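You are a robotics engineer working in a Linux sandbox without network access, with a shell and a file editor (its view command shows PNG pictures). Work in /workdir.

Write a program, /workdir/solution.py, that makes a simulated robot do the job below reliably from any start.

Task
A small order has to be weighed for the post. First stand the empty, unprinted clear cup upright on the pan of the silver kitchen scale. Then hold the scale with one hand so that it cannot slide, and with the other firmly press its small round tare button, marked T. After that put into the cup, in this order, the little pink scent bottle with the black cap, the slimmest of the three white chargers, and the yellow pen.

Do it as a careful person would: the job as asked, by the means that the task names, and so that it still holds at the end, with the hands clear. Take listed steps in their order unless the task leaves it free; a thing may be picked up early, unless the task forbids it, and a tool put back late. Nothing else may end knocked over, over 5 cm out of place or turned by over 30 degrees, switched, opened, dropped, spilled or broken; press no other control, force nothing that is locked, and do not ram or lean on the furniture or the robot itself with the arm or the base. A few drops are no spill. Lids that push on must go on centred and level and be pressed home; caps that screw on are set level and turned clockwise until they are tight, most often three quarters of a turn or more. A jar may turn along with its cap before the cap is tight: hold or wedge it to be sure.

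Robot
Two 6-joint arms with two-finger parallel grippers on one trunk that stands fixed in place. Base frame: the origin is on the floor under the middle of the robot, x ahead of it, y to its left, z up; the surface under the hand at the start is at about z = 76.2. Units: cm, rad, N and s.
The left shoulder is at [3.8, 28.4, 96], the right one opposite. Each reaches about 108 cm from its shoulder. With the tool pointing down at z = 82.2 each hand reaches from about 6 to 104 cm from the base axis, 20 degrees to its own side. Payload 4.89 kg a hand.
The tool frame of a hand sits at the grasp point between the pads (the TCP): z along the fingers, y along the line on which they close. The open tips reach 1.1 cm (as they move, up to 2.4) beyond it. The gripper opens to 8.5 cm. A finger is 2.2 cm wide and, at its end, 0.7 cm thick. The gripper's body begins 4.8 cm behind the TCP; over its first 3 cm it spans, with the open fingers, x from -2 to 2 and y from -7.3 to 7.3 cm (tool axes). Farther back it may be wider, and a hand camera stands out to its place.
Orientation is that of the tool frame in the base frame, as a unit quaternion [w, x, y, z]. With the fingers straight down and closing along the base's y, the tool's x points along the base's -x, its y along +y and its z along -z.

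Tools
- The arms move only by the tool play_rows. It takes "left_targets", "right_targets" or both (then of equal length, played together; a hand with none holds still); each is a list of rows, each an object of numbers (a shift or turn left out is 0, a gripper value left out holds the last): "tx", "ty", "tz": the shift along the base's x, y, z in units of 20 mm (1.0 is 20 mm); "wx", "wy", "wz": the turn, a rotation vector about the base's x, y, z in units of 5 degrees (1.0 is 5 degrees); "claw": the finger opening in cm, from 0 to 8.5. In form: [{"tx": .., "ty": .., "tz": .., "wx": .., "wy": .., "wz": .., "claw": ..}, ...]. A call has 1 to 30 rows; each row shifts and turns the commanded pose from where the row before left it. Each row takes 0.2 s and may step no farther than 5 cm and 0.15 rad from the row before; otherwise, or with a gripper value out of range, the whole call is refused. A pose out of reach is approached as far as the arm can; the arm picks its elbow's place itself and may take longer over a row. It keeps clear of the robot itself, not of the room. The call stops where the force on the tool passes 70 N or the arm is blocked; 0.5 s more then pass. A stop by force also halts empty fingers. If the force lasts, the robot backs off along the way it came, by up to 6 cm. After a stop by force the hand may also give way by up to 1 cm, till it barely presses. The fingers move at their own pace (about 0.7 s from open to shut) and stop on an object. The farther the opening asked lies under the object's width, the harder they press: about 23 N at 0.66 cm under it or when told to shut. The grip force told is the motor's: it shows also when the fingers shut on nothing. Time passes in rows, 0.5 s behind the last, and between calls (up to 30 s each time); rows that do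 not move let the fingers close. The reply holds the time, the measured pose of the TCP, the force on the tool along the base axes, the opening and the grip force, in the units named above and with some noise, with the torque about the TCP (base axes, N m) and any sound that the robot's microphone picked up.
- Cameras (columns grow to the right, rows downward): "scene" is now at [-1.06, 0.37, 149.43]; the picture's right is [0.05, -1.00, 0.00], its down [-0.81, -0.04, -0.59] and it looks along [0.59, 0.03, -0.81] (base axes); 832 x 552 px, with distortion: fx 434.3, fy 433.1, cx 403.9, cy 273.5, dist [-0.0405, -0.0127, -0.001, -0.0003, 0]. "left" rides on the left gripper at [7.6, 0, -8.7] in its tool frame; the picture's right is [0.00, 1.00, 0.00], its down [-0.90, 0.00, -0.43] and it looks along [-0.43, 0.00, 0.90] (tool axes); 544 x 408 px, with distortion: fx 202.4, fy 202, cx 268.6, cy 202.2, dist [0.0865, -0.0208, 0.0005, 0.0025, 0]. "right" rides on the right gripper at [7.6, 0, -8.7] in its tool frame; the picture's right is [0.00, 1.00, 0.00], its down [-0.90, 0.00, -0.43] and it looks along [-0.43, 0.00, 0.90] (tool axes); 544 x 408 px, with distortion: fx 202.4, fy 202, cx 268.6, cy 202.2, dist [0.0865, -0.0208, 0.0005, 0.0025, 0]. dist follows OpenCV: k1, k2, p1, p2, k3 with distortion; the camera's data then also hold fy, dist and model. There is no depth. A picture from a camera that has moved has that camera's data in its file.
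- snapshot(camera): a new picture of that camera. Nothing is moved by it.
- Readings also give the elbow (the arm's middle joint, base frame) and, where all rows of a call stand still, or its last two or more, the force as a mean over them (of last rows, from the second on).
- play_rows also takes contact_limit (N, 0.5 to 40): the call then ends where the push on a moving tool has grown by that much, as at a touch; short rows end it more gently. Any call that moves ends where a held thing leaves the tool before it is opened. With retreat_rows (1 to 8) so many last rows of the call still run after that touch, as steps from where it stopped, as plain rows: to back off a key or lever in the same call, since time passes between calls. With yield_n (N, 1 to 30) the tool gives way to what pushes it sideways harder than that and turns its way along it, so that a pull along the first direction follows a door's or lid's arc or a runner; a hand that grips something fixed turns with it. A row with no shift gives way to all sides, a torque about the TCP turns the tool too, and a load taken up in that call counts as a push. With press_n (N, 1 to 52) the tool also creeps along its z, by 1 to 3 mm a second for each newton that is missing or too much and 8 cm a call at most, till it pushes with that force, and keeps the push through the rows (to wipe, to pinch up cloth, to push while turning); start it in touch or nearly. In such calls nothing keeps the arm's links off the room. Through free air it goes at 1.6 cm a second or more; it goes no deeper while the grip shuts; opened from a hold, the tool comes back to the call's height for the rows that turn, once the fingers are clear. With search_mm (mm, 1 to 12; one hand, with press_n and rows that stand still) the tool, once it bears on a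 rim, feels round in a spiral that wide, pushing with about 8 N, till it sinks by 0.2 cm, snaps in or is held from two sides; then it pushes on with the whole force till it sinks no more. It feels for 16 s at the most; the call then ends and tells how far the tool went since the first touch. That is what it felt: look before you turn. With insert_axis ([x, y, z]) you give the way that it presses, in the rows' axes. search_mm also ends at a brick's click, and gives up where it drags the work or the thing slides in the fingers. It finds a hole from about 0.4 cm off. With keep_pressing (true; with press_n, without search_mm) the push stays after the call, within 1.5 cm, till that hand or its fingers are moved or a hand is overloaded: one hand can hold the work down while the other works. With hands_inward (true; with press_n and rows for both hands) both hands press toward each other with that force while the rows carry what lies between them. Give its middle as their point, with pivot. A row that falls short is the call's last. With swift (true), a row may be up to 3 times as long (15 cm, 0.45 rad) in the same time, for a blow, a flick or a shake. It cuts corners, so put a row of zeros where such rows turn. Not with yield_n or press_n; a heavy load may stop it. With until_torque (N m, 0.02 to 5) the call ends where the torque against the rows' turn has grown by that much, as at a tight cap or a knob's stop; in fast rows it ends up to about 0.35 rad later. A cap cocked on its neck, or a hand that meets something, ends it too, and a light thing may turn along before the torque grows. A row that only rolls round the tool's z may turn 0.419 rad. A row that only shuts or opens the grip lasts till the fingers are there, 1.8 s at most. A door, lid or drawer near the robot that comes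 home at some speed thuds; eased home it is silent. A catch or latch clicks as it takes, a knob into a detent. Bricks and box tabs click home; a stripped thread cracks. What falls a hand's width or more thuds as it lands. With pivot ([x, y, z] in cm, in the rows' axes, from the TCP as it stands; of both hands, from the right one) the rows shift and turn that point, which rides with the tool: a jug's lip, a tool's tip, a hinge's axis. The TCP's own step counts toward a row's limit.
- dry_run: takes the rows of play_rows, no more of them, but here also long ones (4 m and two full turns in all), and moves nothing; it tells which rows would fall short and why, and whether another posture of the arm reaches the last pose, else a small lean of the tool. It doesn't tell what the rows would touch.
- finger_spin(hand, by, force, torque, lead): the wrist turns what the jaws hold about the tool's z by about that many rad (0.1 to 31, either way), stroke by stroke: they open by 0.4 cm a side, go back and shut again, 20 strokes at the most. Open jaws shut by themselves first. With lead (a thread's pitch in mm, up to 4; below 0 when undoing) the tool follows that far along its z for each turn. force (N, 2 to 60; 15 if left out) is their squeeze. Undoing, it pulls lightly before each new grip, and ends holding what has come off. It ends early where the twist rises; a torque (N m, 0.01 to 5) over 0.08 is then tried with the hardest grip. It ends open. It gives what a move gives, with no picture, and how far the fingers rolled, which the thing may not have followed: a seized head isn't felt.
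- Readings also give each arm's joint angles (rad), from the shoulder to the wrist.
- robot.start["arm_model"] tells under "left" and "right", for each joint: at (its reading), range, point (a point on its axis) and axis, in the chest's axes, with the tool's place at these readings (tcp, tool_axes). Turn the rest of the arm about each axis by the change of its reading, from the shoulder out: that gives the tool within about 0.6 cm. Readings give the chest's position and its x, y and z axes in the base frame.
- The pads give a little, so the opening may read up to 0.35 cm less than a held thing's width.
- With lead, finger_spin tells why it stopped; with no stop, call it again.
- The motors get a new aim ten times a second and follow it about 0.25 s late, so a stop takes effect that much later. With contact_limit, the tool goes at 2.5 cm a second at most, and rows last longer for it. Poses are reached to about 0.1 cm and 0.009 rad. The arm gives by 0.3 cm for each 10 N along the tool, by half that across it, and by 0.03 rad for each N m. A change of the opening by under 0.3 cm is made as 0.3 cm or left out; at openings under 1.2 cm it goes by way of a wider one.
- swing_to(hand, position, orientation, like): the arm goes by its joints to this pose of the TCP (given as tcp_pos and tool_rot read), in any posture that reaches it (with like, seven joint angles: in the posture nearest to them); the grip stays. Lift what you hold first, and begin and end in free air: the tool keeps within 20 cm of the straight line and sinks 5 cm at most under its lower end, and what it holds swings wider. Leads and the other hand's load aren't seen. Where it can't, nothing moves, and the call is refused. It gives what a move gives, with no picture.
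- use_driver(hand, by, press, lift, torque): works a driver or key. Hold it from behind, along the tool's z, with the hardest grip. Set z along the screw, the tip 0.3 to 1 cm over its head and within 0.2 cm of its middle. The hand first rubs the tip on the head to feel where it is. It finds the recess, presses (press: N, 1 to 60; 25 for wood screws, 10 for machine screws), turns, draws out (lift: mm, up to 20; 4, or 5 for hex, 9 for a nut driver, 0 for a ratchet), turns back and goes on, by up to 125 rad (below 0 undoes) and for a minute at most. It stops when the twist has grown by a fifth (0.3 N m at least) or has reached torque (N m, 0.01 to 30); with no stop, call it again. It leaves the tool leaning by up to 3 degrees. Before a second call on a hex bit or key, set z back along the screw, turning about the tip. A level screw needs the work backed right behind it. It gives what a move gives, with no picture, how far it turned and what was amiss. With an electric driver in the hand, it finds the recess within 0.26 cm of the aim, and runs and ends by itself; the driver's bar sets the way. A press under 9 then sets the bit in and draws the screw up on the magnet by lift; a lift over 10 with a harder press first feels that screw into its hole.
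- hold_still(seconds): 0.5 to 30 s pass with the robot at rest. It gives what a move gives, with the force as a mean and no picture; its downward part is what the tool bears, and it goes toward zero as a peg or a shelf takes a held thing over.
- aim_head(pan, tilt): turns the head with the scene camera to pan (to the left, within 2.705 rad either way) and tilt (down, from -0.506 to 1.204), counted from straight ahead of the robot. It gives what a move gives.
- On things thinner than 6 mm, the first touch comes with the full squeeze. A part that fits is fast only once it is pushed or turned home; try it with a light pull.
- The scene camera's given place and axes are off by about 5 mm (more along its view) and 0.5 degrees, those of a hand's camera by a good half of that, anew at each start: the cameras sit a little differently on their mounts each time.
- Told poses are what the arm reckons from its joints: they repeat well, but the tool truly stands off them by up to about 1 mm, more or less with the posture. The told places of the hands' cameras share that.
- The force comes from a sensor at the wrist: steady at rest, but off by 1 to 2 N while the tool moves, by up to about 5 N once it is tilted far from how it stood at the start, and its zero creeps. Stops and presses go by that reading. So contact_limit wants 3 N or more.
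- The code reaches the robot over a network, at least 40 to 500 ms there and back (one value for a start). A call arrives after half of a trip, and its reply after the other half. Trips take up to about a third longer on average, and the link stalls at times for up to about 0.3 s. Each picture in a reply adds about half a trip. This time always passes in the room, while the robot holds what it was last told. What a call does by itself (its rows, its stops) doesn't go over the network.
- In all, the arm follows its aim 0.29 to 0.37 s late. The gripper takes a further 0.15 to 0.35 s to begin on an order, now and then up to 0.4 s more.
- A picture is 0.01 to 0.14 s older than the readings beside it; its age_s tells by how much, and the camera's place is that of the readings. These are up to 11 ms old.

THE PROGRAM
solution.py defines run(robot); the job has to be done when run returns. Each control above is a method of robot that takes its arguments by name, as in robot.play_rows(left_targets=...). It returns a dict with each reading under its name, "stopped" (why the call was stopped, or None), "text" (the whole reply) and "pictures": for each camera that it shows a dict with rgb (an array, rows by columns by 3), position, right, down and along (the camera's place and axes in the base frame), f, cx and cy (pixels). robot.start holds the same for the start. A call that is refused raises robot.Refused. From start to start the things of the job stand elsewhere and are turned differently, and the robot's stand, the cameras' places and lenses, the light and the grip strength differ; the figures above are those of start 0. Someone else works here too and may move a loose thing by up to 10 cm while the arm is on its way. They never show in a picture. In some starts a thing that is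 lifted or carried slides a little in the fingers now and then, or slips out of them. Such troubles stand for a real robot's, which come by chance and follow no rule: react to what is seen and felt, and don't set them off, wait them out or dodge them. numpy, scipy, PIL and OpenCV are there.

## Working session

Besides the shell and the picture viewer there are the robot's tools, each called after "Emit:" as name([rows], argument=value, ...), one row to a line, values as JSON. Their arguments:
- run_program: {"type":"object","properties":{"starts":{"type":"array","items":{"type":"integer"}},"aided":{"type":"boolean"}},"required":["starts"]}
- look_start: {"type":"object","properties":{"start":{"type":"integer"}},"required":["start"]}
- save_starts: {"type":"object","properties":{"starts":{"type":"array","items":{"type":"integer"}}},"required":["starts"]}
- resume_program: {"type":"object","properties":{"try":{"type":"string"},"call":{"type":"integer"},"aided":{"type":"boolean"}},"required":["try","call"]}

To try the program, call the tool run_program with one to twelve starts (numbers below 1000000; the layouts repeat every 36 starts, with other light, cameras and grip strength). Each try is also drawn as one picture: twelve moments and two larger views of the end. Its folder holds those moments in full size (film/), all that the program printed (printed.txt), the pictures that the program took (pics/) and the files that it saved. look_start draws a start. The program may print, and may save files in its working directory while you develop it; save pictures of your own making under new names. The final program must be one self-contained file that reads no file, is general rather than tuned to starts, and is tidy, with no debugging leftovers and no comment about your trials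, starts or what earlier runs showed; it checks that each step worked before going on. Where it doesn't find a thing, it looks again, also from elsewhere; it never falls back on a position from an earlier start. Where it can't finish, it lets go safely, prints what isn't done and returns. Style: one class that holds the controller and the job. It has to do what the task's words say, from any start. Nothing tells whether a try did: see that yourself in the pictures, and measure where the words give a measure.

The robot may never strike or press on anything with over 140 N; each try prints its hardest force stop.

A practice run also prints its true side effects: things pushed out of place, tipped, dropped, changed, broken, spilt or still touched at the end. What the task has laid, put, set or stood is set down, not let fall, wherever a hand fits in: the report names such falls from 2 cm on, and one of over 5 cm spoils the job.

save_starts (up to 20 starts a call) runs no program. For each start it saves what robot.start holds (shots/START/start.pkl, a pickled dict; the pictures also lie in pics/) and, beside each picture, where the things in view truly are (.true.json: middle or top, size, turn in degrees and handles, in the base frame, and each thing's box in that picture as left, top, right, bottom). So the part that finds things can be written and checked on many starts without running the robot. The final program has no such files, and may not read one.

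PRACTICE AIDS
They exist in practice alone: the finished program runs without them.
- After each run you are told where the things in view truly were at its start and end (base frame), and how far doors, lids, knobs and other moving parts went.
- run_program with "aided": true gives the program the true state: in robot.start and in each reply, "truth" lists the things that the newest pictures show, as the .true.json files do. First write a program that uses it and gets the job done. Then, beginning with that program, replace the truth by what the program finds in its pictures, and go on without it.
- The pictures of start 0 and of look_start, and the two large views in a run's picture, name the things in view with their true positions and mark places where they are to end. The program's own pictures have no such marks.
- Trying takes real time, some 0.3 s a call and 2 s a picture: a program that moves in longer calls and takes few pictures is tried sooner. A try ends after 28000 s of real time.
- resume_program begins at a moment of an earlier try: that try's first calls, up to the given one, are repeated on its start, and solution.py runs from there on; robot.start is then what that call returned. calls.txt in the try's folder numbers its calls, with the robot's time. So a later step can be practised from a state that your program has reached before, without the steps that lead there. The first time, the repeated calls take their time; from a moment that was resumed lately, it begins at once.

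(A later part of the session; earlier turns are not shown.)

Emit:
run_program(starts=[89,44,130,181,227,276,340,405,518,641], aided=false)

```text
start 89: the program ran to its end; ended at 531 s after 254 calls; force stops 0; side effects: none; picture: runs/051_start89/film.png
truly, at the start (base frame, cm): plain clear cup middle [96.5, -48.7, 82.9], turned 147.0 degrees; kitchen scale pan top [72.1, -19.4, 78.0], turned 141.0 degrees; kitchen scale middle [73.3, -18.0, 77.1], turned 141.0 degrees; kitchen scale tare button middle [74.4, -7.8, 78.1], slid to -0.0 (shut 0.0, open 0.2); pink scent bottle middle [82.2, 42.9, 79.2], turned -45.0 degrees; slim white charger middle [71.1, 20.4, 79.6], turned -135.0 degrees; yellow pen middle [93.8, 44.1, 84.4], turned -46.0 degrees
truly, at the end (base frame, cm): plain clear cup middle [71.3, -20.0, 84.7], turned 148.0 degrees; kitchen scale pan top [72.1, -19.4, 78.0], turned 141.0 degrees; kitchen scale middle [73.3, -18.0, 77.1], turned 141.0 degrees; kitchen scale tare button middle [74.4, -7.8, 78.1], slid to -0.0 (shut 0.0, open 0.2); pink scent bottle middle [72.6, -18.3, 81.4], turned -53.0 degrees; slim white charger middle [71.4, -20.4, 79.7], turned 171.0 degrees; yellow pen middle [70.9, -22.2, 85.4], turned -66.0 degrees; part filled bag middle [52.8, 56.6, 82.4]; gum packet middle [52.1, 48.6, 82.3], turned -17.0 degrees; gum packet middle [55.3, 49.7, 82.5], turned -27.0 degrees; gum packet middle [53.5, 50.1, 82.0], turned -145.0 degrees; gum packet middle [48.8, 52.3, 80.7], turned -75.0 degrees; gum packet middle [51.7, 56.1, 80.9], turned 115.0 degrees; gum packet middle [50.6, 49.4, 80.3], turned 163.0 degrees; gum packet middle [58.5, 50.9, 81.9], turned -165.0 degrees; gum packet middle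 [45.3, 56.2, 80.5], turned -127.0 degrees
truly, parts that move: kitchen scale tare button slides from 0 (shut) to 2 (open) mm: -0 at the start, -0 to -0 on the way, -0 at the end; spray button slides from 0 (shut) to 6 (open) mm: -0 at the start, -0 to -0 on the way, -0 at the end
The order is weighed.

start 44: the program ran to its end; ended at 495 s after 215 calls; force stops 0; side effects: none; picture: runs/051_start44/film.png
truly, at the start (base frame, cm): plain clear cup middle [34.9, -28.2, 82.9], turned 98.0 degrees; kitchen scale pan top [30.6, 7.6, 78.0], turned 57.0 degrees; kitchen scale middle [32.1, 6.6, 77.1], turned 57.0 degrees; kitchen scale tare button middle [42.3, 6.6, 78.1], slid to -0.0 (shut 0.0, open 0.2); pink scent bottle middle [83.4, 37.2, 79.2], turned -90.0 degrees; slim white charger middle [59.7, 29.1, 79.6], turned 180.0 degrees; yellow pen middle [92.5, 29.9, 84.4], turned -91.0 degrees; spray button middle [80.7, 32.0, 98.0], slid to -0.0 (shut 0.0, open 0.6); big white charger middle [66.5, 25.9, 81.2], turned -149.0 degrees; charger cable plug middle [70.1, 28.0, 81.2], turned -149.0 degrees; small white charger middle [59.3, 20.4, 80.5], turned 80.0 degrees; short coiled cable middle [67.7, 27.2, 79.2], turned -50.0 degrees; long coiled cable middle [58.5, 20.0, 80.0], turned -90.0 degrees; big mostly teal gum bag middle [65.0, 44.2, 82.5], turned -90.0 degrees; vitamin box middle [70.0, 17.2, 81.4], turned -93.0 degrees; magenta basket middle [62.7, 21.4, 79.9], turned -90.0 degrees
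truly, at the end (base frame, cm): plain clear cup middle [30.5, 7.9, 84.7], turned 99.0 degrees; kitchen scale middle [32.1, 6.6, 77.1], turned 57.0 degrees; kitchen scale tare button middle [42.3, 6.6, 78.1], slid to -0.0 (shut 0.0, open 0.2); pink scent bottle middle [31.2, 8.1, 81.4], turned -49.0 degrees; slim white charger middle [29.1, 6.4, 81.5], turned -121.0 degrees; yellow pen middle [33.4, 9.1, 85.9], turned -144.0 degrees; big mostly teal gum bag middle [65.0, 44.2, 82.5], turned -90.0 degrees; gum packet middle [66.1, 62.5, 82.3], turned -62.0 degrees; calculator middle [57.0, -58.0, 77.2], turned -98.0 degrees; flat empty bag middle [56.1, -44.0, 76.4]; gum packet middle [69.2, 61.0, 82.5], turned -72.0 degrees; gum packet middle [63.3, 59.0, 78.3], turned 150.0 degrees; gum packet middle [62.8, 64.2, 79.5], turned -74.0 degrees; gum packet middle [68.0, 61.9, 81.2], turned 140.0 degrees; gum packet middle [65.7, 64.2, 80.3], turned 118.0 degrees; gum packet middle [61.1, 65.5, 78.3], turned -159.0 degrees
truly, parts that move: kitchen scale tare button slides from 0 (shut) to 2 (open) mm: -0 at the start, -0 to -0 on the way, -0 at the end; spray button slides from 0 (shut) to 6 (open) mm: -0 at the start, -0 to -0 on the way, -0 at the end
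The order is weighed.

start 130: the program ran to its end; ended at 468 s after 218 calls; force stops 0; side effects: none; picture: runs/051_start130/film.png
truly, at the start (base frame, cm): plain clear cup middle [30.8, -34.9, 82.9], turned -125.0 degrees; kitchen scale pan top [30.9, -2.2, 78.0], turned 23.0 degrees; kitchen scale middle [31.6, -3.8, 77.1], turned 23.0 degrees; kitchen scale tare button middle [40.0, -9.5, 78.1], slid to -0.0 (shut 0.0, open 0.2); pink scent bottle middle [83.4, 32.2, 79.2], turned -90.0 degrees; slim white charger middle [59.7, 24.1, 79.6], turned 180.0 degrees; yellow pen middle [92.5, 24.9, 84.4], turned -91.0 degrees; spray button middle [80.7, 27.0, 98.0], slid to -0.0 (shut 0.0, open 0.6); gum packet middle [55.5, -22.9, 76.9], turned -92.0 degrees; gum packet middle [52.6, -22.9, 76.9], turned -93.0 degrees; gum packet middle [58.4, -22.9, 76.9], turned -97.0 degrees; gum packet middle [61.3, -22.9, 76.9], turned -94.0 degrees; small white charger middle [59.3, 15.4, 80.5], turned 80.0 degrees; long coiled cable middle [58.5, 15.0, 80.0], turned -90.0 degrees; gum packet middle [55.5, -17.0, 76.9], turned -83.0 degrees; white gum tray middle [57.0, -17.0, 77.7], turned -90.0 degrees
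truly, at the end (base frame, cm): plain clear cup middle [31.2, -2.0, 84.7], turned -129.0 degrees; kitchen scale pan top [30.9, -2.1, 78.0], turned 23.0 degrees; kitchen scale middle [31.6, -3.8, 77.1], turned 23.0 degrees; kitchen scale tare button middle [40.0, -9.5, 78.1], slid to -0.0 (shut 0.0, open 0.2); pink scent bottle middle [30.9, -4.1, 81.4], turned -46.0 degrees; slim white charger middle [31.3, -1.4, 81.4], turned -101.0 degrees; yellow pen middle [34.3, -2.2, 85.9], turned -159.0 degrees; gum packet middle [66.2, 57.5, 82.3], turned -62.0 degrees; flat empty bag middle [56.1, -49.0, 76.4]; gum packet middle [62.9, 59.2, 79.5], turned -74.0 degrees; gum packet middle [69.2, 56.0, 82.5], turned -72.0 degrees; gum packet middle [65.7, 59.2, 80.3], turned 118.0 degrees; gum packet middle [63.3, 54.0, 78.3], turned 150.0 degrees; gum packet middle [68.1, 56.9, 81.2], turned 140.0 degrees; gum packet middle [61.1, 60.5, 78.3], turned -159.0 degrees; big mostly teal gum bag middle [65.0, 39.1, 82.5], turned -90.0 degrees
truly, parts that move: kitchen scale tare button slides from 0 (shut) to 2 (open) mm: -0 at the start, -0 to -0 on the way, -0 at the end; spray button slides from 0 (shut) to 6 (open) mm: -0 at the start, -0 to -0 on the way, -0 at the end
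The order is weighed.

start 181: the program ran to its end; ended at 488 s after 215 calls; force stops 0; side effects: none; picture: runs/051_start181/film.png
truly, at the start (base frame, cm): plain clear cup middle [35.1, -34.1, 82.9], turned 21.0 degrees; kitchen scale pan top [31.9, 2.5, 78.0], turned 152.0 degrees; kitchen scale middle [32.7, 4.1, 77.1], turned 152.0 degrees; kitchen scale tare button middle [31.8, 14.3, 78.1], slid to -0.0 (shut 0.0, open 0.2); pink scent bottle middle [83.4, 37.2, 79.2], turned -90.0 degrees; slim white charger middle [59.7, 29.1, 79.6], turned 180.0 degrees; yellow pen middle [92.5, 29.9, 84.4], turned -91.0 degrees; spray button middle [80.7, 32.0, 98.0], slid to -0.0 (shut 0.0, open 0.6); gum packet middle [52.7, -17.9, 76.9], turned -93.0 degrees; gum packet middle [55.6, -17.9, 76.9], turned -92.0 degrees; gum packet middle [52.7, -12.0, 76.9], turned -81.0 degrees; gum packet middle [55.6, -12.0, 76.9], turned -83.0 degrees; white gum tray middle [57.0, -12.0, 77.7], turned -90.0 degrees; gum packet middle [58.5, -17.9, 76.9], turned -97.0 degrees; gum packet middle [58.5, -12.0, 76.9], turned -92.0 degrees; big mostly teal gum bag middle [65.0, 44.2, 82.5], turned -90.0 degrees
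truly, at the end (base frame, cm): plain clear cup middle [31.7, 2.5, 84.7], turned 22.0 degrees; kitchen scale middle [32.7, 4.1, 77.1], turned 152.0 degrees; kitchen scale tare button middle [31.8, 14.3, 78.1], slid to -0.0 (shut 0.0, open 0.2); pink scent bottle middle [33.5, 1.5, 81.4], turned -29.0 degrees; slim white charger middle [31.3, 2.9, 79.4], turned 57.0 degrees; yellow pen middle [32.8, 4.3, 86.1], turned -162.0 degrees; big mostly teal gum bag middle [65.0, 44.2, 82.5], turned -90.0 degrees; gum packet middle [66.1, 62.5, 82.3], turned -62.0 degrees; calculator middle [57.0, -58.0, 77.2], turned -98.0 degrees; flat empty bag middle [56.1, -44.0, 76.4]; gum packet middle [69.2, 61.0, 82.5], turned -72.0 degrees; gum packet middle [63.3, 59.0, 78.3], turned 150.0 degrees; gum packet middle [62.8, 64.2, 79.5], turned -74.0 degrees; gum packet middle [68.0, 61.9, 81.2], turned 140.0 degrees; gum packet middle [65.7, 64.2, 80.3], turned 118.0 degrees; gum packet middle [61.1, 65.5, 78.3], turned -159.0 degrees
truly, parts that move: kitchen scale tare button slides from 0 (shut) to 2 (open) mm: -0 at the start, -0 to -0 on the way, -0 at the end; spray button slides from 0 (shut) to 6 (open) mm: -0 at the start, -0 to -0 on the way, -0 at the end
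The order is weighed.

start 227: the program ran to its end; ended at 454 s after 216 calls; force stops 0; side effects: none; picture: runs/051_start227/film.png
truly, at the start (base frame, cm): 
truly, at the end (base frame, cm): plain clear cup middle [32.8, 0.5, 84.7], turned 15.0 degrees; kitchen scale middle [33.9, 1.5, 77.1], turned 101.0 degrees; kitchen scale tare button middle [41.3, 8.5, 78.1], slid to -0.0 (shut 0.0, open 0.2); pink scent bottle middle [32.4, -0.7, 81.4], turned -73.0 degrees; slim white charger middle [34.2, 1.3, 81.0], turned 104.0 degrees; yellow pen middle [32.8, 3.0, 86.1], turned -160.0 degrees; big mostly teal gum bag middle [65.0, 44.2, 82.5], turned -90.0 degrees; gum packet middle [66.1, 62.5, 82.3], turned -62.0 degrees; calculator middle [57.0, -58.0, 77.2], turned -98.0 degrees; flat empty bag middle [56.1, -44.0, 76.4]; gum packet middle [69.2, 61.0, 82.5], turned -72.0 degrees; gum packet middle [63.3, 59.0, 78.3], turned 150.0 degrees; gum packet middle [62.8, 64.2, 79.5], turned -74.0 degrees; gum packet middle [68.0, 61.9, 81.2], turned 140.0 degrees; gum packet middle [65.7, 64.2, 80.3], turned 118.0 degrees; gum packet middle [61.1, 65.5, 78.3], turned -159.0 degrees
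truly, parts that move: kitchen scale tare button slides from 0 (shut) to 2 (open) mm: -0 at the start, -0 to -0 on the way, -0 at the end; spray button slides from 0 (shut) to 6 (open) mm: -0 at the start, -0 to -0 on the way, -0 at the end
The order is weighed.

start 276: the program ran to its end; ended at 461 s after 216 calls; force stops 0; side effects: none; picture: runs/051_start276/film.png
truly, at the start (base frame, cm): plain clear cup middle [37.5, -20.3, 82.9], turned 45.0 degrees; kitchen scale pan top [33.9, 2.1, 78.0], turned 84.0 degrees; kitchen scale middle [35.7, 1.9, 77.1], turned 84.0 degrees; kitchen scale tare button middle [44.8, 6.5, 78.1], slid to -0.0 (shut 0.0, open 0.2); pink scent bottle middle [88.4, 42.2, 79.2], turned -90.0 degrees; slim white charger middle [64.7, 34.1, 79.6], turned 180.0 degrees; yellow pen middle [97.5, 34.9, 84.4], turned -91.0 degrees; spray button middle [85.7, 37.0, 98.0], slid to -0.0 (shut 0.0, open 0.6); small white charger middle [64.3, 25.4, 80.5], turned 80.0 degrees; long coiled cable middle [63.5, 25.0, 80.0], turned -90.0 degrees; narrow coiled cable middle [58.7, 27.5, 78.4], turned 90.0 degrees; big white charger middle [71.5, 30.8, 81.2], turned -149.0 degrees; flat white case middle [59.4, 27.8, 77.3], turned -90.0 degrees; magenta basket middle [67.7, 26.4, 79.9], turned -90.0 degrees; charger cable plug middle [75.1, 33.0, 81.2], turned -149.0 degrees; vitamin box middle [75.0, 22.2, 81.4], turned -93.0 degrees
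truly, at the end (base frame, cm): plain clear cup middle [33.6, 2.1, 84.7], turned 47.0 degrees; kitchen scale pan top [33.9, 2.1, 78.0], turned 84.0 degrees; kitchen scale middle [35.7, 1.9, 77.1], turned 84.0 degrees; kitchen scale tare button middle [44.8, 6.5, 78.1], slid to -0.0 (shut 0.0, open 0.2); pink scent bottle middle [35.4, 1.2, 81.4], turned -27.0 degrees; slim white charger middle [33.3, 2.6, 79.4], turned 53.0 degrees; yellow pen middle [36.2, 2.8, 85.7], turned -143.0 degrees; big mostly teal gum bag middle [70.1, 49.1, 82.5], turned -90.0 degrees; calculator middle [62.0, -53.0, 77.2], turned -98.0 degrees; black mouse middle [62.2, 40.1, 78.0], turned -87.0 degrees; flat empty bag middle [61.1, -39.0, 76.4]; gum packet middle [71.2, 67.5, 82.3], turned -62.0 degrees; gum packet middle [68.3, 64.0, 78.3], turned 150.0 degrees; gum packet middle [67.9, 69.2, 79.5], turned -74.0 degrees; gum packet middle [74.2, 66.0, 82.5], turned -72.0 degrees; gum packet middle [72.4, 59.9, 78.3], turned -130.0 degrees
truly, parts that move: kitchen scale tare button slides from 0 (shut) to 2 (open) mm: -0 at the start, -0 to -0 on the way, -0 at the end; spray button slides from 0 (shut) to 6 (open) mm: -0 at the start, -0 to -0 on the way, -0 at the end
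The order is weighed.

start 340: the program ran to its end; ended at 545 s after 275 calls; force stops 0; side effects: none; picture: runs/051_start340/film.png
truly, at the start (base frame, cm): plain clear cup middle [47.1, -27.0, 82.9], turned 104.0 degrees; kitchen scale pan top [38.8, 11.7, 78.0], turned 7.0 degrees; kitchen scale middle [39.0, 9.9, 77.1], turned 7.0 degrees; kitchen scale tare button middle [45.5, 2.0, 78.1], slid to -0.0 (shut 0.0, open 0.2); pink scent bottle middle [88.4, 37.2, 79.2], turned -90.0 degrees; slim white charger middle [64.7, 29.1, 79.6], turned 180.0 degrees; yellow pen middle [97.5, 29.9, 84.4], turned -91.0 degrees; narrow coiled cable middle [58.7, 22.5, 78.4], turned 90.0 degrees; small white charger middle [64.3, 20.4, 80.5], turned 80.0 degrees; long coiled cable middle [63.5, 20.0, 80.0], turned -90.0 degrees; lime plastic token middle [53.2, 22.4, 76.4], turned -90.0 degrees; spray button middle [85.7, 32.0, 98.0], slid to -0.0 (shut 0.0, open 0.6); flat white case middle [59.4, 22.8, 77.3], turned -90.0 degrees; black mouse middle [62.2, 35.1, 78.0], turned -87.0 degrees; big white charger middle [71.5, 25.9, 81.2], turned -149.0 degrees; magenta basket middle [67.7, 21.4, 79.9], turned -90.0 degrees
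truly, at the end (base frame, cm): plain clear cup middle [38.6, 11.3, 84.7], turned 105.0 degrees; kitchen scale middle [39.0, 9.9, 77.1], turned 7.0 degrees; kitchen scale tare button middle [45.5, 2.0, 78.1], slid to -0.0 (shut 0.0, open 0.2); pink scent bottle middle [39.2, 11.2, 81.3], turned -49.0 degrees; slim white charger middle [39.5, 9.6, 84.1], turned 24.0 degrees; yellow pen middle [40.6, 11.3, 85.4], turned -165.0 degrees; big mostly teal gum bag middle [70.0, 44.2, 82.5], turned -90.0 degrees; calculator middle [62.0, -58.0, 77.2], turned -98.0 degrees; flat empty bag middle [61.1, -44.0, 76.4]; gum packet middle [71.1, 62.5, 82.3], turned -62.0 degrees; gum packet middle [68.3, 59.0, 78.3], turned 150.0 degrees; gum packet middle [67.8, 64.2, 79.5], turned -74.0 degrees; gum packet middle [74.2, 61.0, 82.5], turned -72.0 degrees; gum packet middle [66.1, 65.5, 78.3], turned -159.0 degrees; black mouse middle [62.2, 35.1, 78.0], turned -87.0 degrees; gum packet middle [70.7, 64.2, 80.3], turned 118.0 degrees
truly, parts that move: kitchen scale tare button slides from 0 (shut) to 2 (open) mm: -0 at the start, -0 to -0 on the way, -0 at the end; spray button slides from 0 (shut) to 6 (open) mm: -0 at the start, -0 to -0 on the way, -0 at the end
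The order is weighed.

start 405: the program ran to its end; ended at 456 s after 217 calls; force stops 0; side effects: none; picture: runs/051_start405/film.png
truly, at the start (base frame, cm): plain clear cup middle [38.7, -35.1, 82.9], turned -32.0 degrees; kitchen scale pan top [38.1, -8.5, 78.0], turned 10.0 degrees; kitchen scale middle [38.4, -10.3, 77.1], turned 10.0 degrees; kitchen scale tare button middle [45.3, -17.9, 78.1], slid to -0.0 (shut 0.0, open 0.2); pink scent bottle middle [83.4, 37.2, 79.2], turned -90.0 degrees; slim white charger middle [59.7, 29.1, 79.6], turned 180.0 degrees; yellow pen middle [92.5, 29.9, 84.4], turned -91.0 degrees; spray button middle [80.7, 32.0, 98.0], slid to -0.0 (shut 0.0, open 0.6); small white charger middle [59.3, 20.4, 80.5], turned 80.0 degrees; red jar lid middle [85.0, -60.0, 90.6], turned -90.0 degrees; long coiled cable middle [58.5, 20.0, 80.0], turned -90.0 degrees; flat empty bag middle [56.1, -44.0, 76.4]; narrow coiled cable middle [53.7, 22.5, 78.4], turned 90.0 degrees; vitamin box middle [70.0, 17.2, 81.4], turned -93.0 degrees; big white charger middle [66.5, 25.8, 81.2], turned -149.0 degrees; magenta basket middle [62.7, 21.4, 79.9], turned -90.0 degrees
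truly, at the end (base frame, cm): plain clear cup middle [38.1, -8.1, 84.7], turned -30.0 degrees; kitchen scale pan top [38.1, -8.5, 78.0], turned 10.0 degrees; kitchen scale middle [38.4, -10.3, 77.1], turned 10.0 degrees; kitchen scale tare button middle [45.3, -17.9, 78.1], slid to -0.0 (shut 0.0, open 0.2); pink scent bottle middle [39.8, -9.3, 81.4], turned -30.0 degrees; slim white charger middle [37.8, -7.7, 79.4], turned 60.0 degrees; yellow pen middle [37.0, -8.0, 85.2], turned 46.0 degrees; big mostly teal gum bag middle [65.1, 44.1, 82.5], turned -90.0 degrees; gum packet middle [66.2, 62.5, 82.3], turned -62.0 degrees; calculator middle [57.0, -58.0, 77.2], turned -98.0 degrees; flat empty bag middle [56.1, -44.0, 76.4]; gum packet middle [69.2, 61.0, 82.5], turned -72.0 degrees; gum packet middle [63.3, 59.0, 78.3], turned 150.0 degrees; gum packet middle [62.9, 64.2, 79.5], turned -74.0 degrees; gum packet middle [68.1, 61.9, 81.2], turned 140.0 degrees; gum packet middle [65.7, 64.2, 80.3], turned 118.0 degrees
truly, parts that move: kitchen scale tare button slides from 0 (shut) to 2 (open) mm: -0 at the start, -0 to -0 on the way, -0 at the end; spray button slides from 0 (shut) to 6 (open) mm: -0 at the start, -0 to -0 on the way, -0 at the end
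The order is weighed.

start 518: the program ran to its end; ended at 468 s after 226 calls; force stops 0; side effects: none; picture: runs/051_start518/film.png
truly, at the start (base frame, cm): plain clear cup middle [42.9, -37.0, 82.9], turned -59.0 degrees; kitchen scale pan top [37.5, 7.2, 78.0], turned 26.0 degrees; kitchen scale middle [38.3, 5.6, 77.1], turned 26.0 degrees; kitchen scale tare button middle [47.0, 0.3, 78.1], slid to -0.0 (shut 0.0, open 0.2); pink scent bottle middle [88.4, 37.2, 79.2], turned -90.0 degrees; slim white charger middle [64.7, 29.1, 79.6], turned 180.0 degrees; yellow pen middle [97.5, 29.9, 84.4], turned -91.0 degrees; small white charger middle [64.3, 20.4, 80.5], turned 80.0 degrees; long coiled cable middle [63.5, 20.0, 80.0], turned -90.0 degrees; narrow coiled cable middle [58.7, 22.5, 78.4], turned 90.0 degrees; flat white case middle [59.4, 22.8, 77.3], turned -90.0 degrees; lime plastic token middle [53.2, 22.4, 76.4], turned -90.0 degrees; spray button middle [85.7, 32.0, 98.0], slid to -0.0 (shut 0.0, open 0.6); big white charger middle [71.5, 25.8, 81.2], turned -149.0 degrees; magenta basket middle [67.7, 21.4, 79.9], turned -90.0 degrees; silver tin middle [65.4, 17.8, 77.9], turned -90.0 degrees
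truly, at the end (base frame, cm): plain clear cup middle [37.3, 7.4, 84.7], turned -58.0 degrees; kitchen scale middle [38.3, 5.6, 77.1], turned 26.0 degrees; kitchen scale tare button middle [47.0, 0.3, 78.1], slid to -0.0 (shut 0.0, open 0.2); pink scent bottle middle [36.0, 9.2, 81.6], turned 4.0 degrees; slim white charger middle [38.3, 6.5, 81.1], turned -45.0 degrees; yellow pen middle [40.1, 8.1, 85.9], turned -135.0 degrees; big mostly teal gum bag middle [70.1, 44.1, 82.5], turned -90.0 degrees; calculator middle [62.0, -58.0, 77.2], turned -98.0 degrees; flat empty bag middle [61.1, -44.0, 76.4]; gum packet middle [71.2, 62.5, 82.3], turned -62.0 degrees; gum packet middle [68.3, 59.0, 78.3], turned 150.0 degrees; gum packet middle [67.9, 64.2, 79.5], turned -74.0 degrees; gum packet middle [74.2, 61.0, 82.5], turned -72.0 degrees; gum packet middle [66.1, 65.5, 78.3], turned -159.0 degrees; gum packet middle [70.7, 64.2, 80.3], turned 118.0 degrees; black mouse middle [62.2, 35.1, 78.0], turned -87.0 degrees
truly, parts that move: kitchen scale tare button slides from 0 (shut) to 2 (open) mm: -0 at the start, -0 to -0 on the way, -0 at the end; spray button slides from 0 (shut) to 6 (open) mm: -0 at the start, -0 to -0 on the way, -0 at the end
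The order is weighed.

start 641: the program ran to its end; ended at 458 s after 224 calls; force stops 0; side effects: none; picture: runs/051_start641/film.png
truly, at the start (base frame, cm): plain clear cup middle [42.0, -23.2, 82.9], turned -109.0 degrees; kitchen scale pan top [38.1, 10.3, 78.0], turned -136.0 degrees; kitchen scale middle [36.8, 11.6, 77.1], turned -136.0 degrees; kitchen scale tare button middle [26.9, 14.0, 78.1], slid to -0.0 (shut 0.0, open 0.2); pink scent bottle middle [88.4, 42.2, 79.2], turned -90.0 degrees; slim white charger middle [64.7, 34.1, 79.6], turned 180.0 degrees; yellow pen middle [97.5, 34.9, 84.4], turned -91.0 degrees; spray button middle [85.7, 37.0, 98.0], slid to -0.0 (shut 0.0, open 0.6); big mostly teal gum bag middle [70.1, 49.1, 82.5], turned -90.0 degrees; gum packet middle [71.2, 67.5, 82.3], turned -62.0 degrees; gum packet middle [74.2, 66.0, 82.5], turned -72.0 degrees; gum packet middle [73.3, 67.6, 82.0], turned 170.0 degrees; gum packet middle [57.6, -7.0, 76.9], turned -81.0 degrees; gum packet middle [73.1, 66.9, 81.2], turned 140.0 degrees; black mouse middle [62.2, 40.1, 78.0], turned -87.0 degrees; gum packet middle [74.4, 62.2, 79.9], turned -102.0 degrees
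truly, at the end (base frame, cm): plain clear cup middle [38.1, 10.5, 84.7], turned -108.0 degrees; kitchen scale pan top [38.1, 10.3, 78.0], turned -136.0 degrees; kitchen scale middle [36.8, 11.6, 77.1], turned -136.0 degrees; kitchen scale tare button middle [26.9, 14.0, 78.1], slid to -0.0 (shut 0.0, open 0.2); pink scent bottle middle [40.0, 9.5, 81.4], turned -41.0 degrees; slim white charger middle [37.9, 11.0, 79.4], turned 53.0 degrees; yellow pen middle [38.9, 8.1, 86.6], turned -150.0 degrees; big mostly teal gum bag middle [70.1, 49.1, 82.5], turned -90.0 degrees; calculator middle [62.0, -53.0, 77.2], turned -98.0 degrees; black mouse middle [62.2, 40.1, 78.0], turned -87.0 degrees; flat empty bag middle [61.1, -39.0, 76.4]; gum packet middle [71.2, 67.5, 82.3], turned -62.0 degrees; gum packet middle [68.3, 64.0, 78.3], turned 150.0 degrees; gum packet middle [67.9, 69.2, 79.5], turned -74.0 degrees; gum packet middle [74.2, 66.0, 82.5], turned -72.0 degrees; gum packet middle [72.4, 59.9, 78.3], turned -130.0 degrees
truly, parts that move: kitchen scale tare button slides from 0 (shut) to 2 (open) mm: -0 at the start, -0 to -0 on the way, -0 at the end; spray button slides from 0 (shut) to 6 (open) mm: -0 at the start, -0 to -0 on the way, -0 at the end
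The order is weighed.
```

```bash
cd /workdir; cmp solution.py job.py && echo same; ls -d runs/051*; ls runs/051_start89*/ ; ls runs/051_start89*/pics | tail -12; wc -l solution.py; grep -n "open(\|imwrite\|truth\|pickle" solution.py | head
```

```text
same
runs/051_start130
runs/051_start181
runs/051_start227
runs/051_start276
runs/051_start340
runs/051_start405
runs/051_start44
runs/051_start518
runs/051_start641
runs/051_start89
calls.txt
film
film.png
pics
printed.txt
solution.py
254_left.json
254_left.png
265_left.json
265_left.png
276_left.json
276_left.png
290_right.json
290_right.png
292_right.json
292_right.png
294_right.json
294_right.png
1367 solution.py
```

View /workdir/runs/051_start89/film.png

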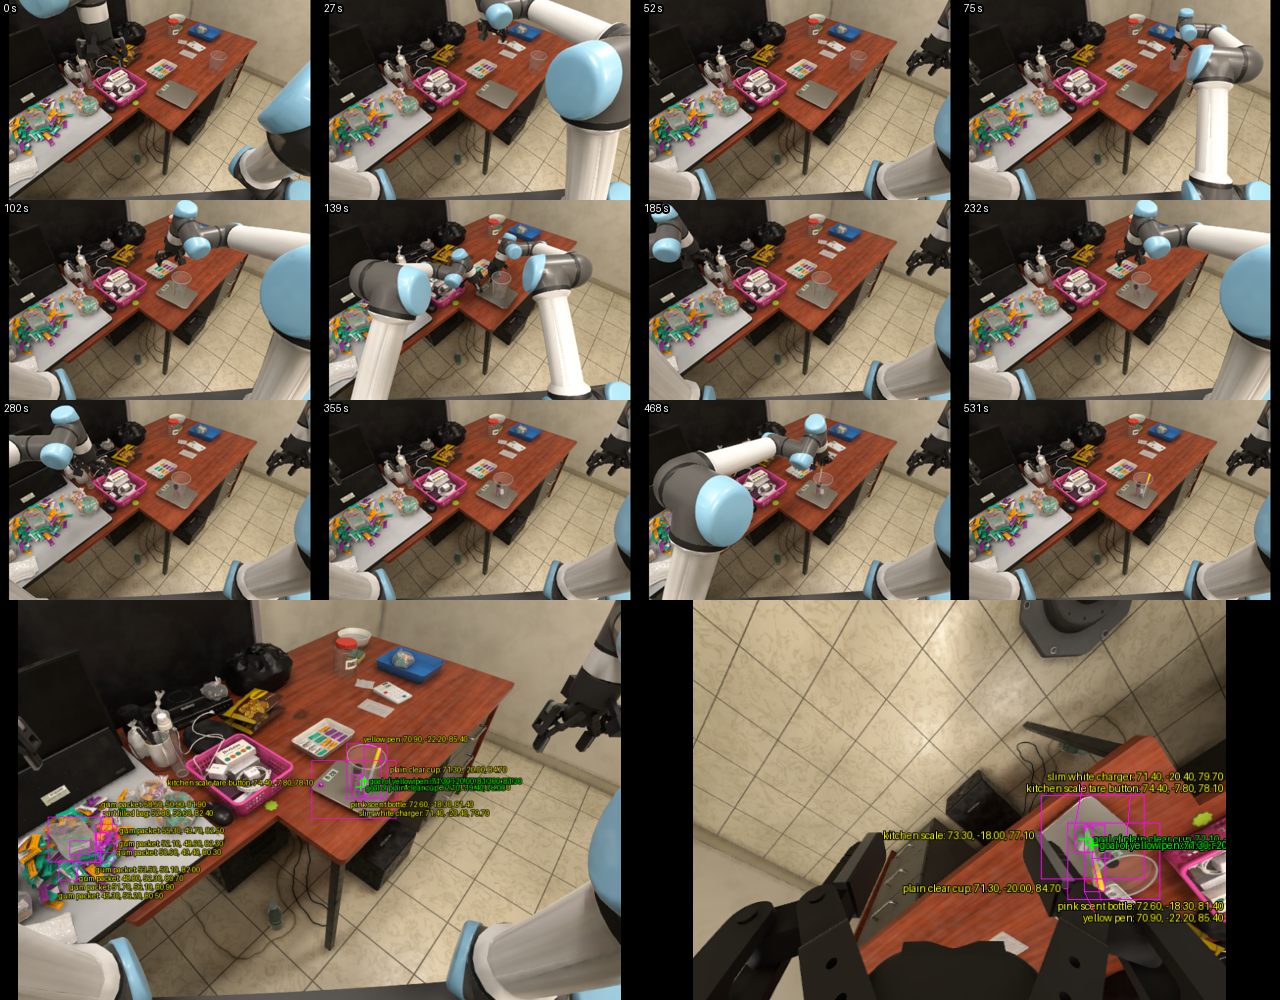

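```bash
cd /workdir; for d in runs/051_start*; do echo "== $d"; cat $d/printed.txt; ls $d/film | tail -4 | tr '\n' ' '; echo; ls $d/pics/*.png | tail -3 | tr '\n' ' '; echo; done
```

```text
== runs/051_start130
The order is weighed.
08_256s.png 09_314s.png 10_384s.png 11_468s.png 
runs/051_start130/pics/250_right.png runs/051_start130/pics/253_right.png runs/051_start130/pics/255_right.png 
== runs/051_start181
The order is weighed.
08_247s.png 09_334s.png 10_396s.png 11_488s.png 
runs/051_start181/pics/251_left.png runs/051_start181/pics/253_left.png runs/051_start181/pics/255_left.png 
== runs/051_start227
The order is weighed.
08_256s.png 09_309s.png 10_375s.png 11_454s.png 
runs/051_start227/pics/247_left.png runs/051_start227/pics/249_left.png runs/051_start227/pics/251_left.png 
== runs/051_start276
The order is weighed.
08_256s.png 09_311s.png 10_370s.png 11_461s.png 
runs/051_start276/pics/249_left.png runs/051_start276/pics/251_left.png runs/051_start276/pics/253_left.png 
== runs/051_start340
The order is weighed.
08_302s.png 09_358s.png 10_487s.png 11_545s.png 
runs/051_start340/pics/311_left.png runs/051_start340/pics/313_left.png runs/051_start340/pics/315_left.png 
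== runs/051_start405
The order is weighed.
08_239s.png 09_300s.png 10_367s.png 11_456s.png 
runs/051_start405/pics/249_right.png runs/051_start405/pics/251_right.png runs/051_start405/pics/253_right.png 
== runs/051_start44
The order is weighed.
08_250s.png 09_338s.png 10_402s.png 11_495s.png 
runs/051_start44/pics/251_left.png runs/051_start44/pics/253_left.png runs/051_start44/pics/255_left.png 
== runs/051_start518
The order is weighed.
08_247s.png 09_315s.png 10_386s.png 11_468s.png 
runs/051_start518/pics/258_right.png runs/051_start518/pics/261_right.png runs/051_start518/pics/263_right.png 
== runs/051_start641
The order is weighed.
08_245s.png 09_315s.png 10_371s.png 11_458s.png 
runs/051_start641/pics/258_left.png runs/051_start641/pics/260_left.png runs/051_start641/pics/262_left.png 
== runs/051_start89
The order is weighed.
08_280s.png 09_355s.png 10_468s.png 11_531s.png 
runs/051_start89/pics/290_right.png runs/051_start89/pics/292_right.png runs/051_start89/pics/294_right.png 
```

```bash
cd /workdir; python - <<'E'
import glob, cv2, numpy as np
tiles=[]
for d in sorted(glob.glob('runs/051_start*')):
    f=sorted(glob.glob(d+'/pics/*.png'))
    row=[]
    for p in f[-3:]:
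        im=cv2.imread(p); im=cv2.resize(im,(400,300))
        cv2.putText(im,d.split('start')[1]+' '+p.split('/')[-1][:-4],(4,16),0,0.5,(0,255,255),1)
        row.append(im)
    e=cv2.imread(sorted(glob.glob(d+'/film/*.png'))[-1]); e=cv2.resize(e,(452,300))
    tiles.append(np.hstack(row+[e]))
cv2.imwrite('/tmp/end_a.png',np.vstack(tiles[:5])); cv2.imwrite('/tmp/end_b.png',np.vstack(tiles[5:]))
E
```

```text
(no output)
```

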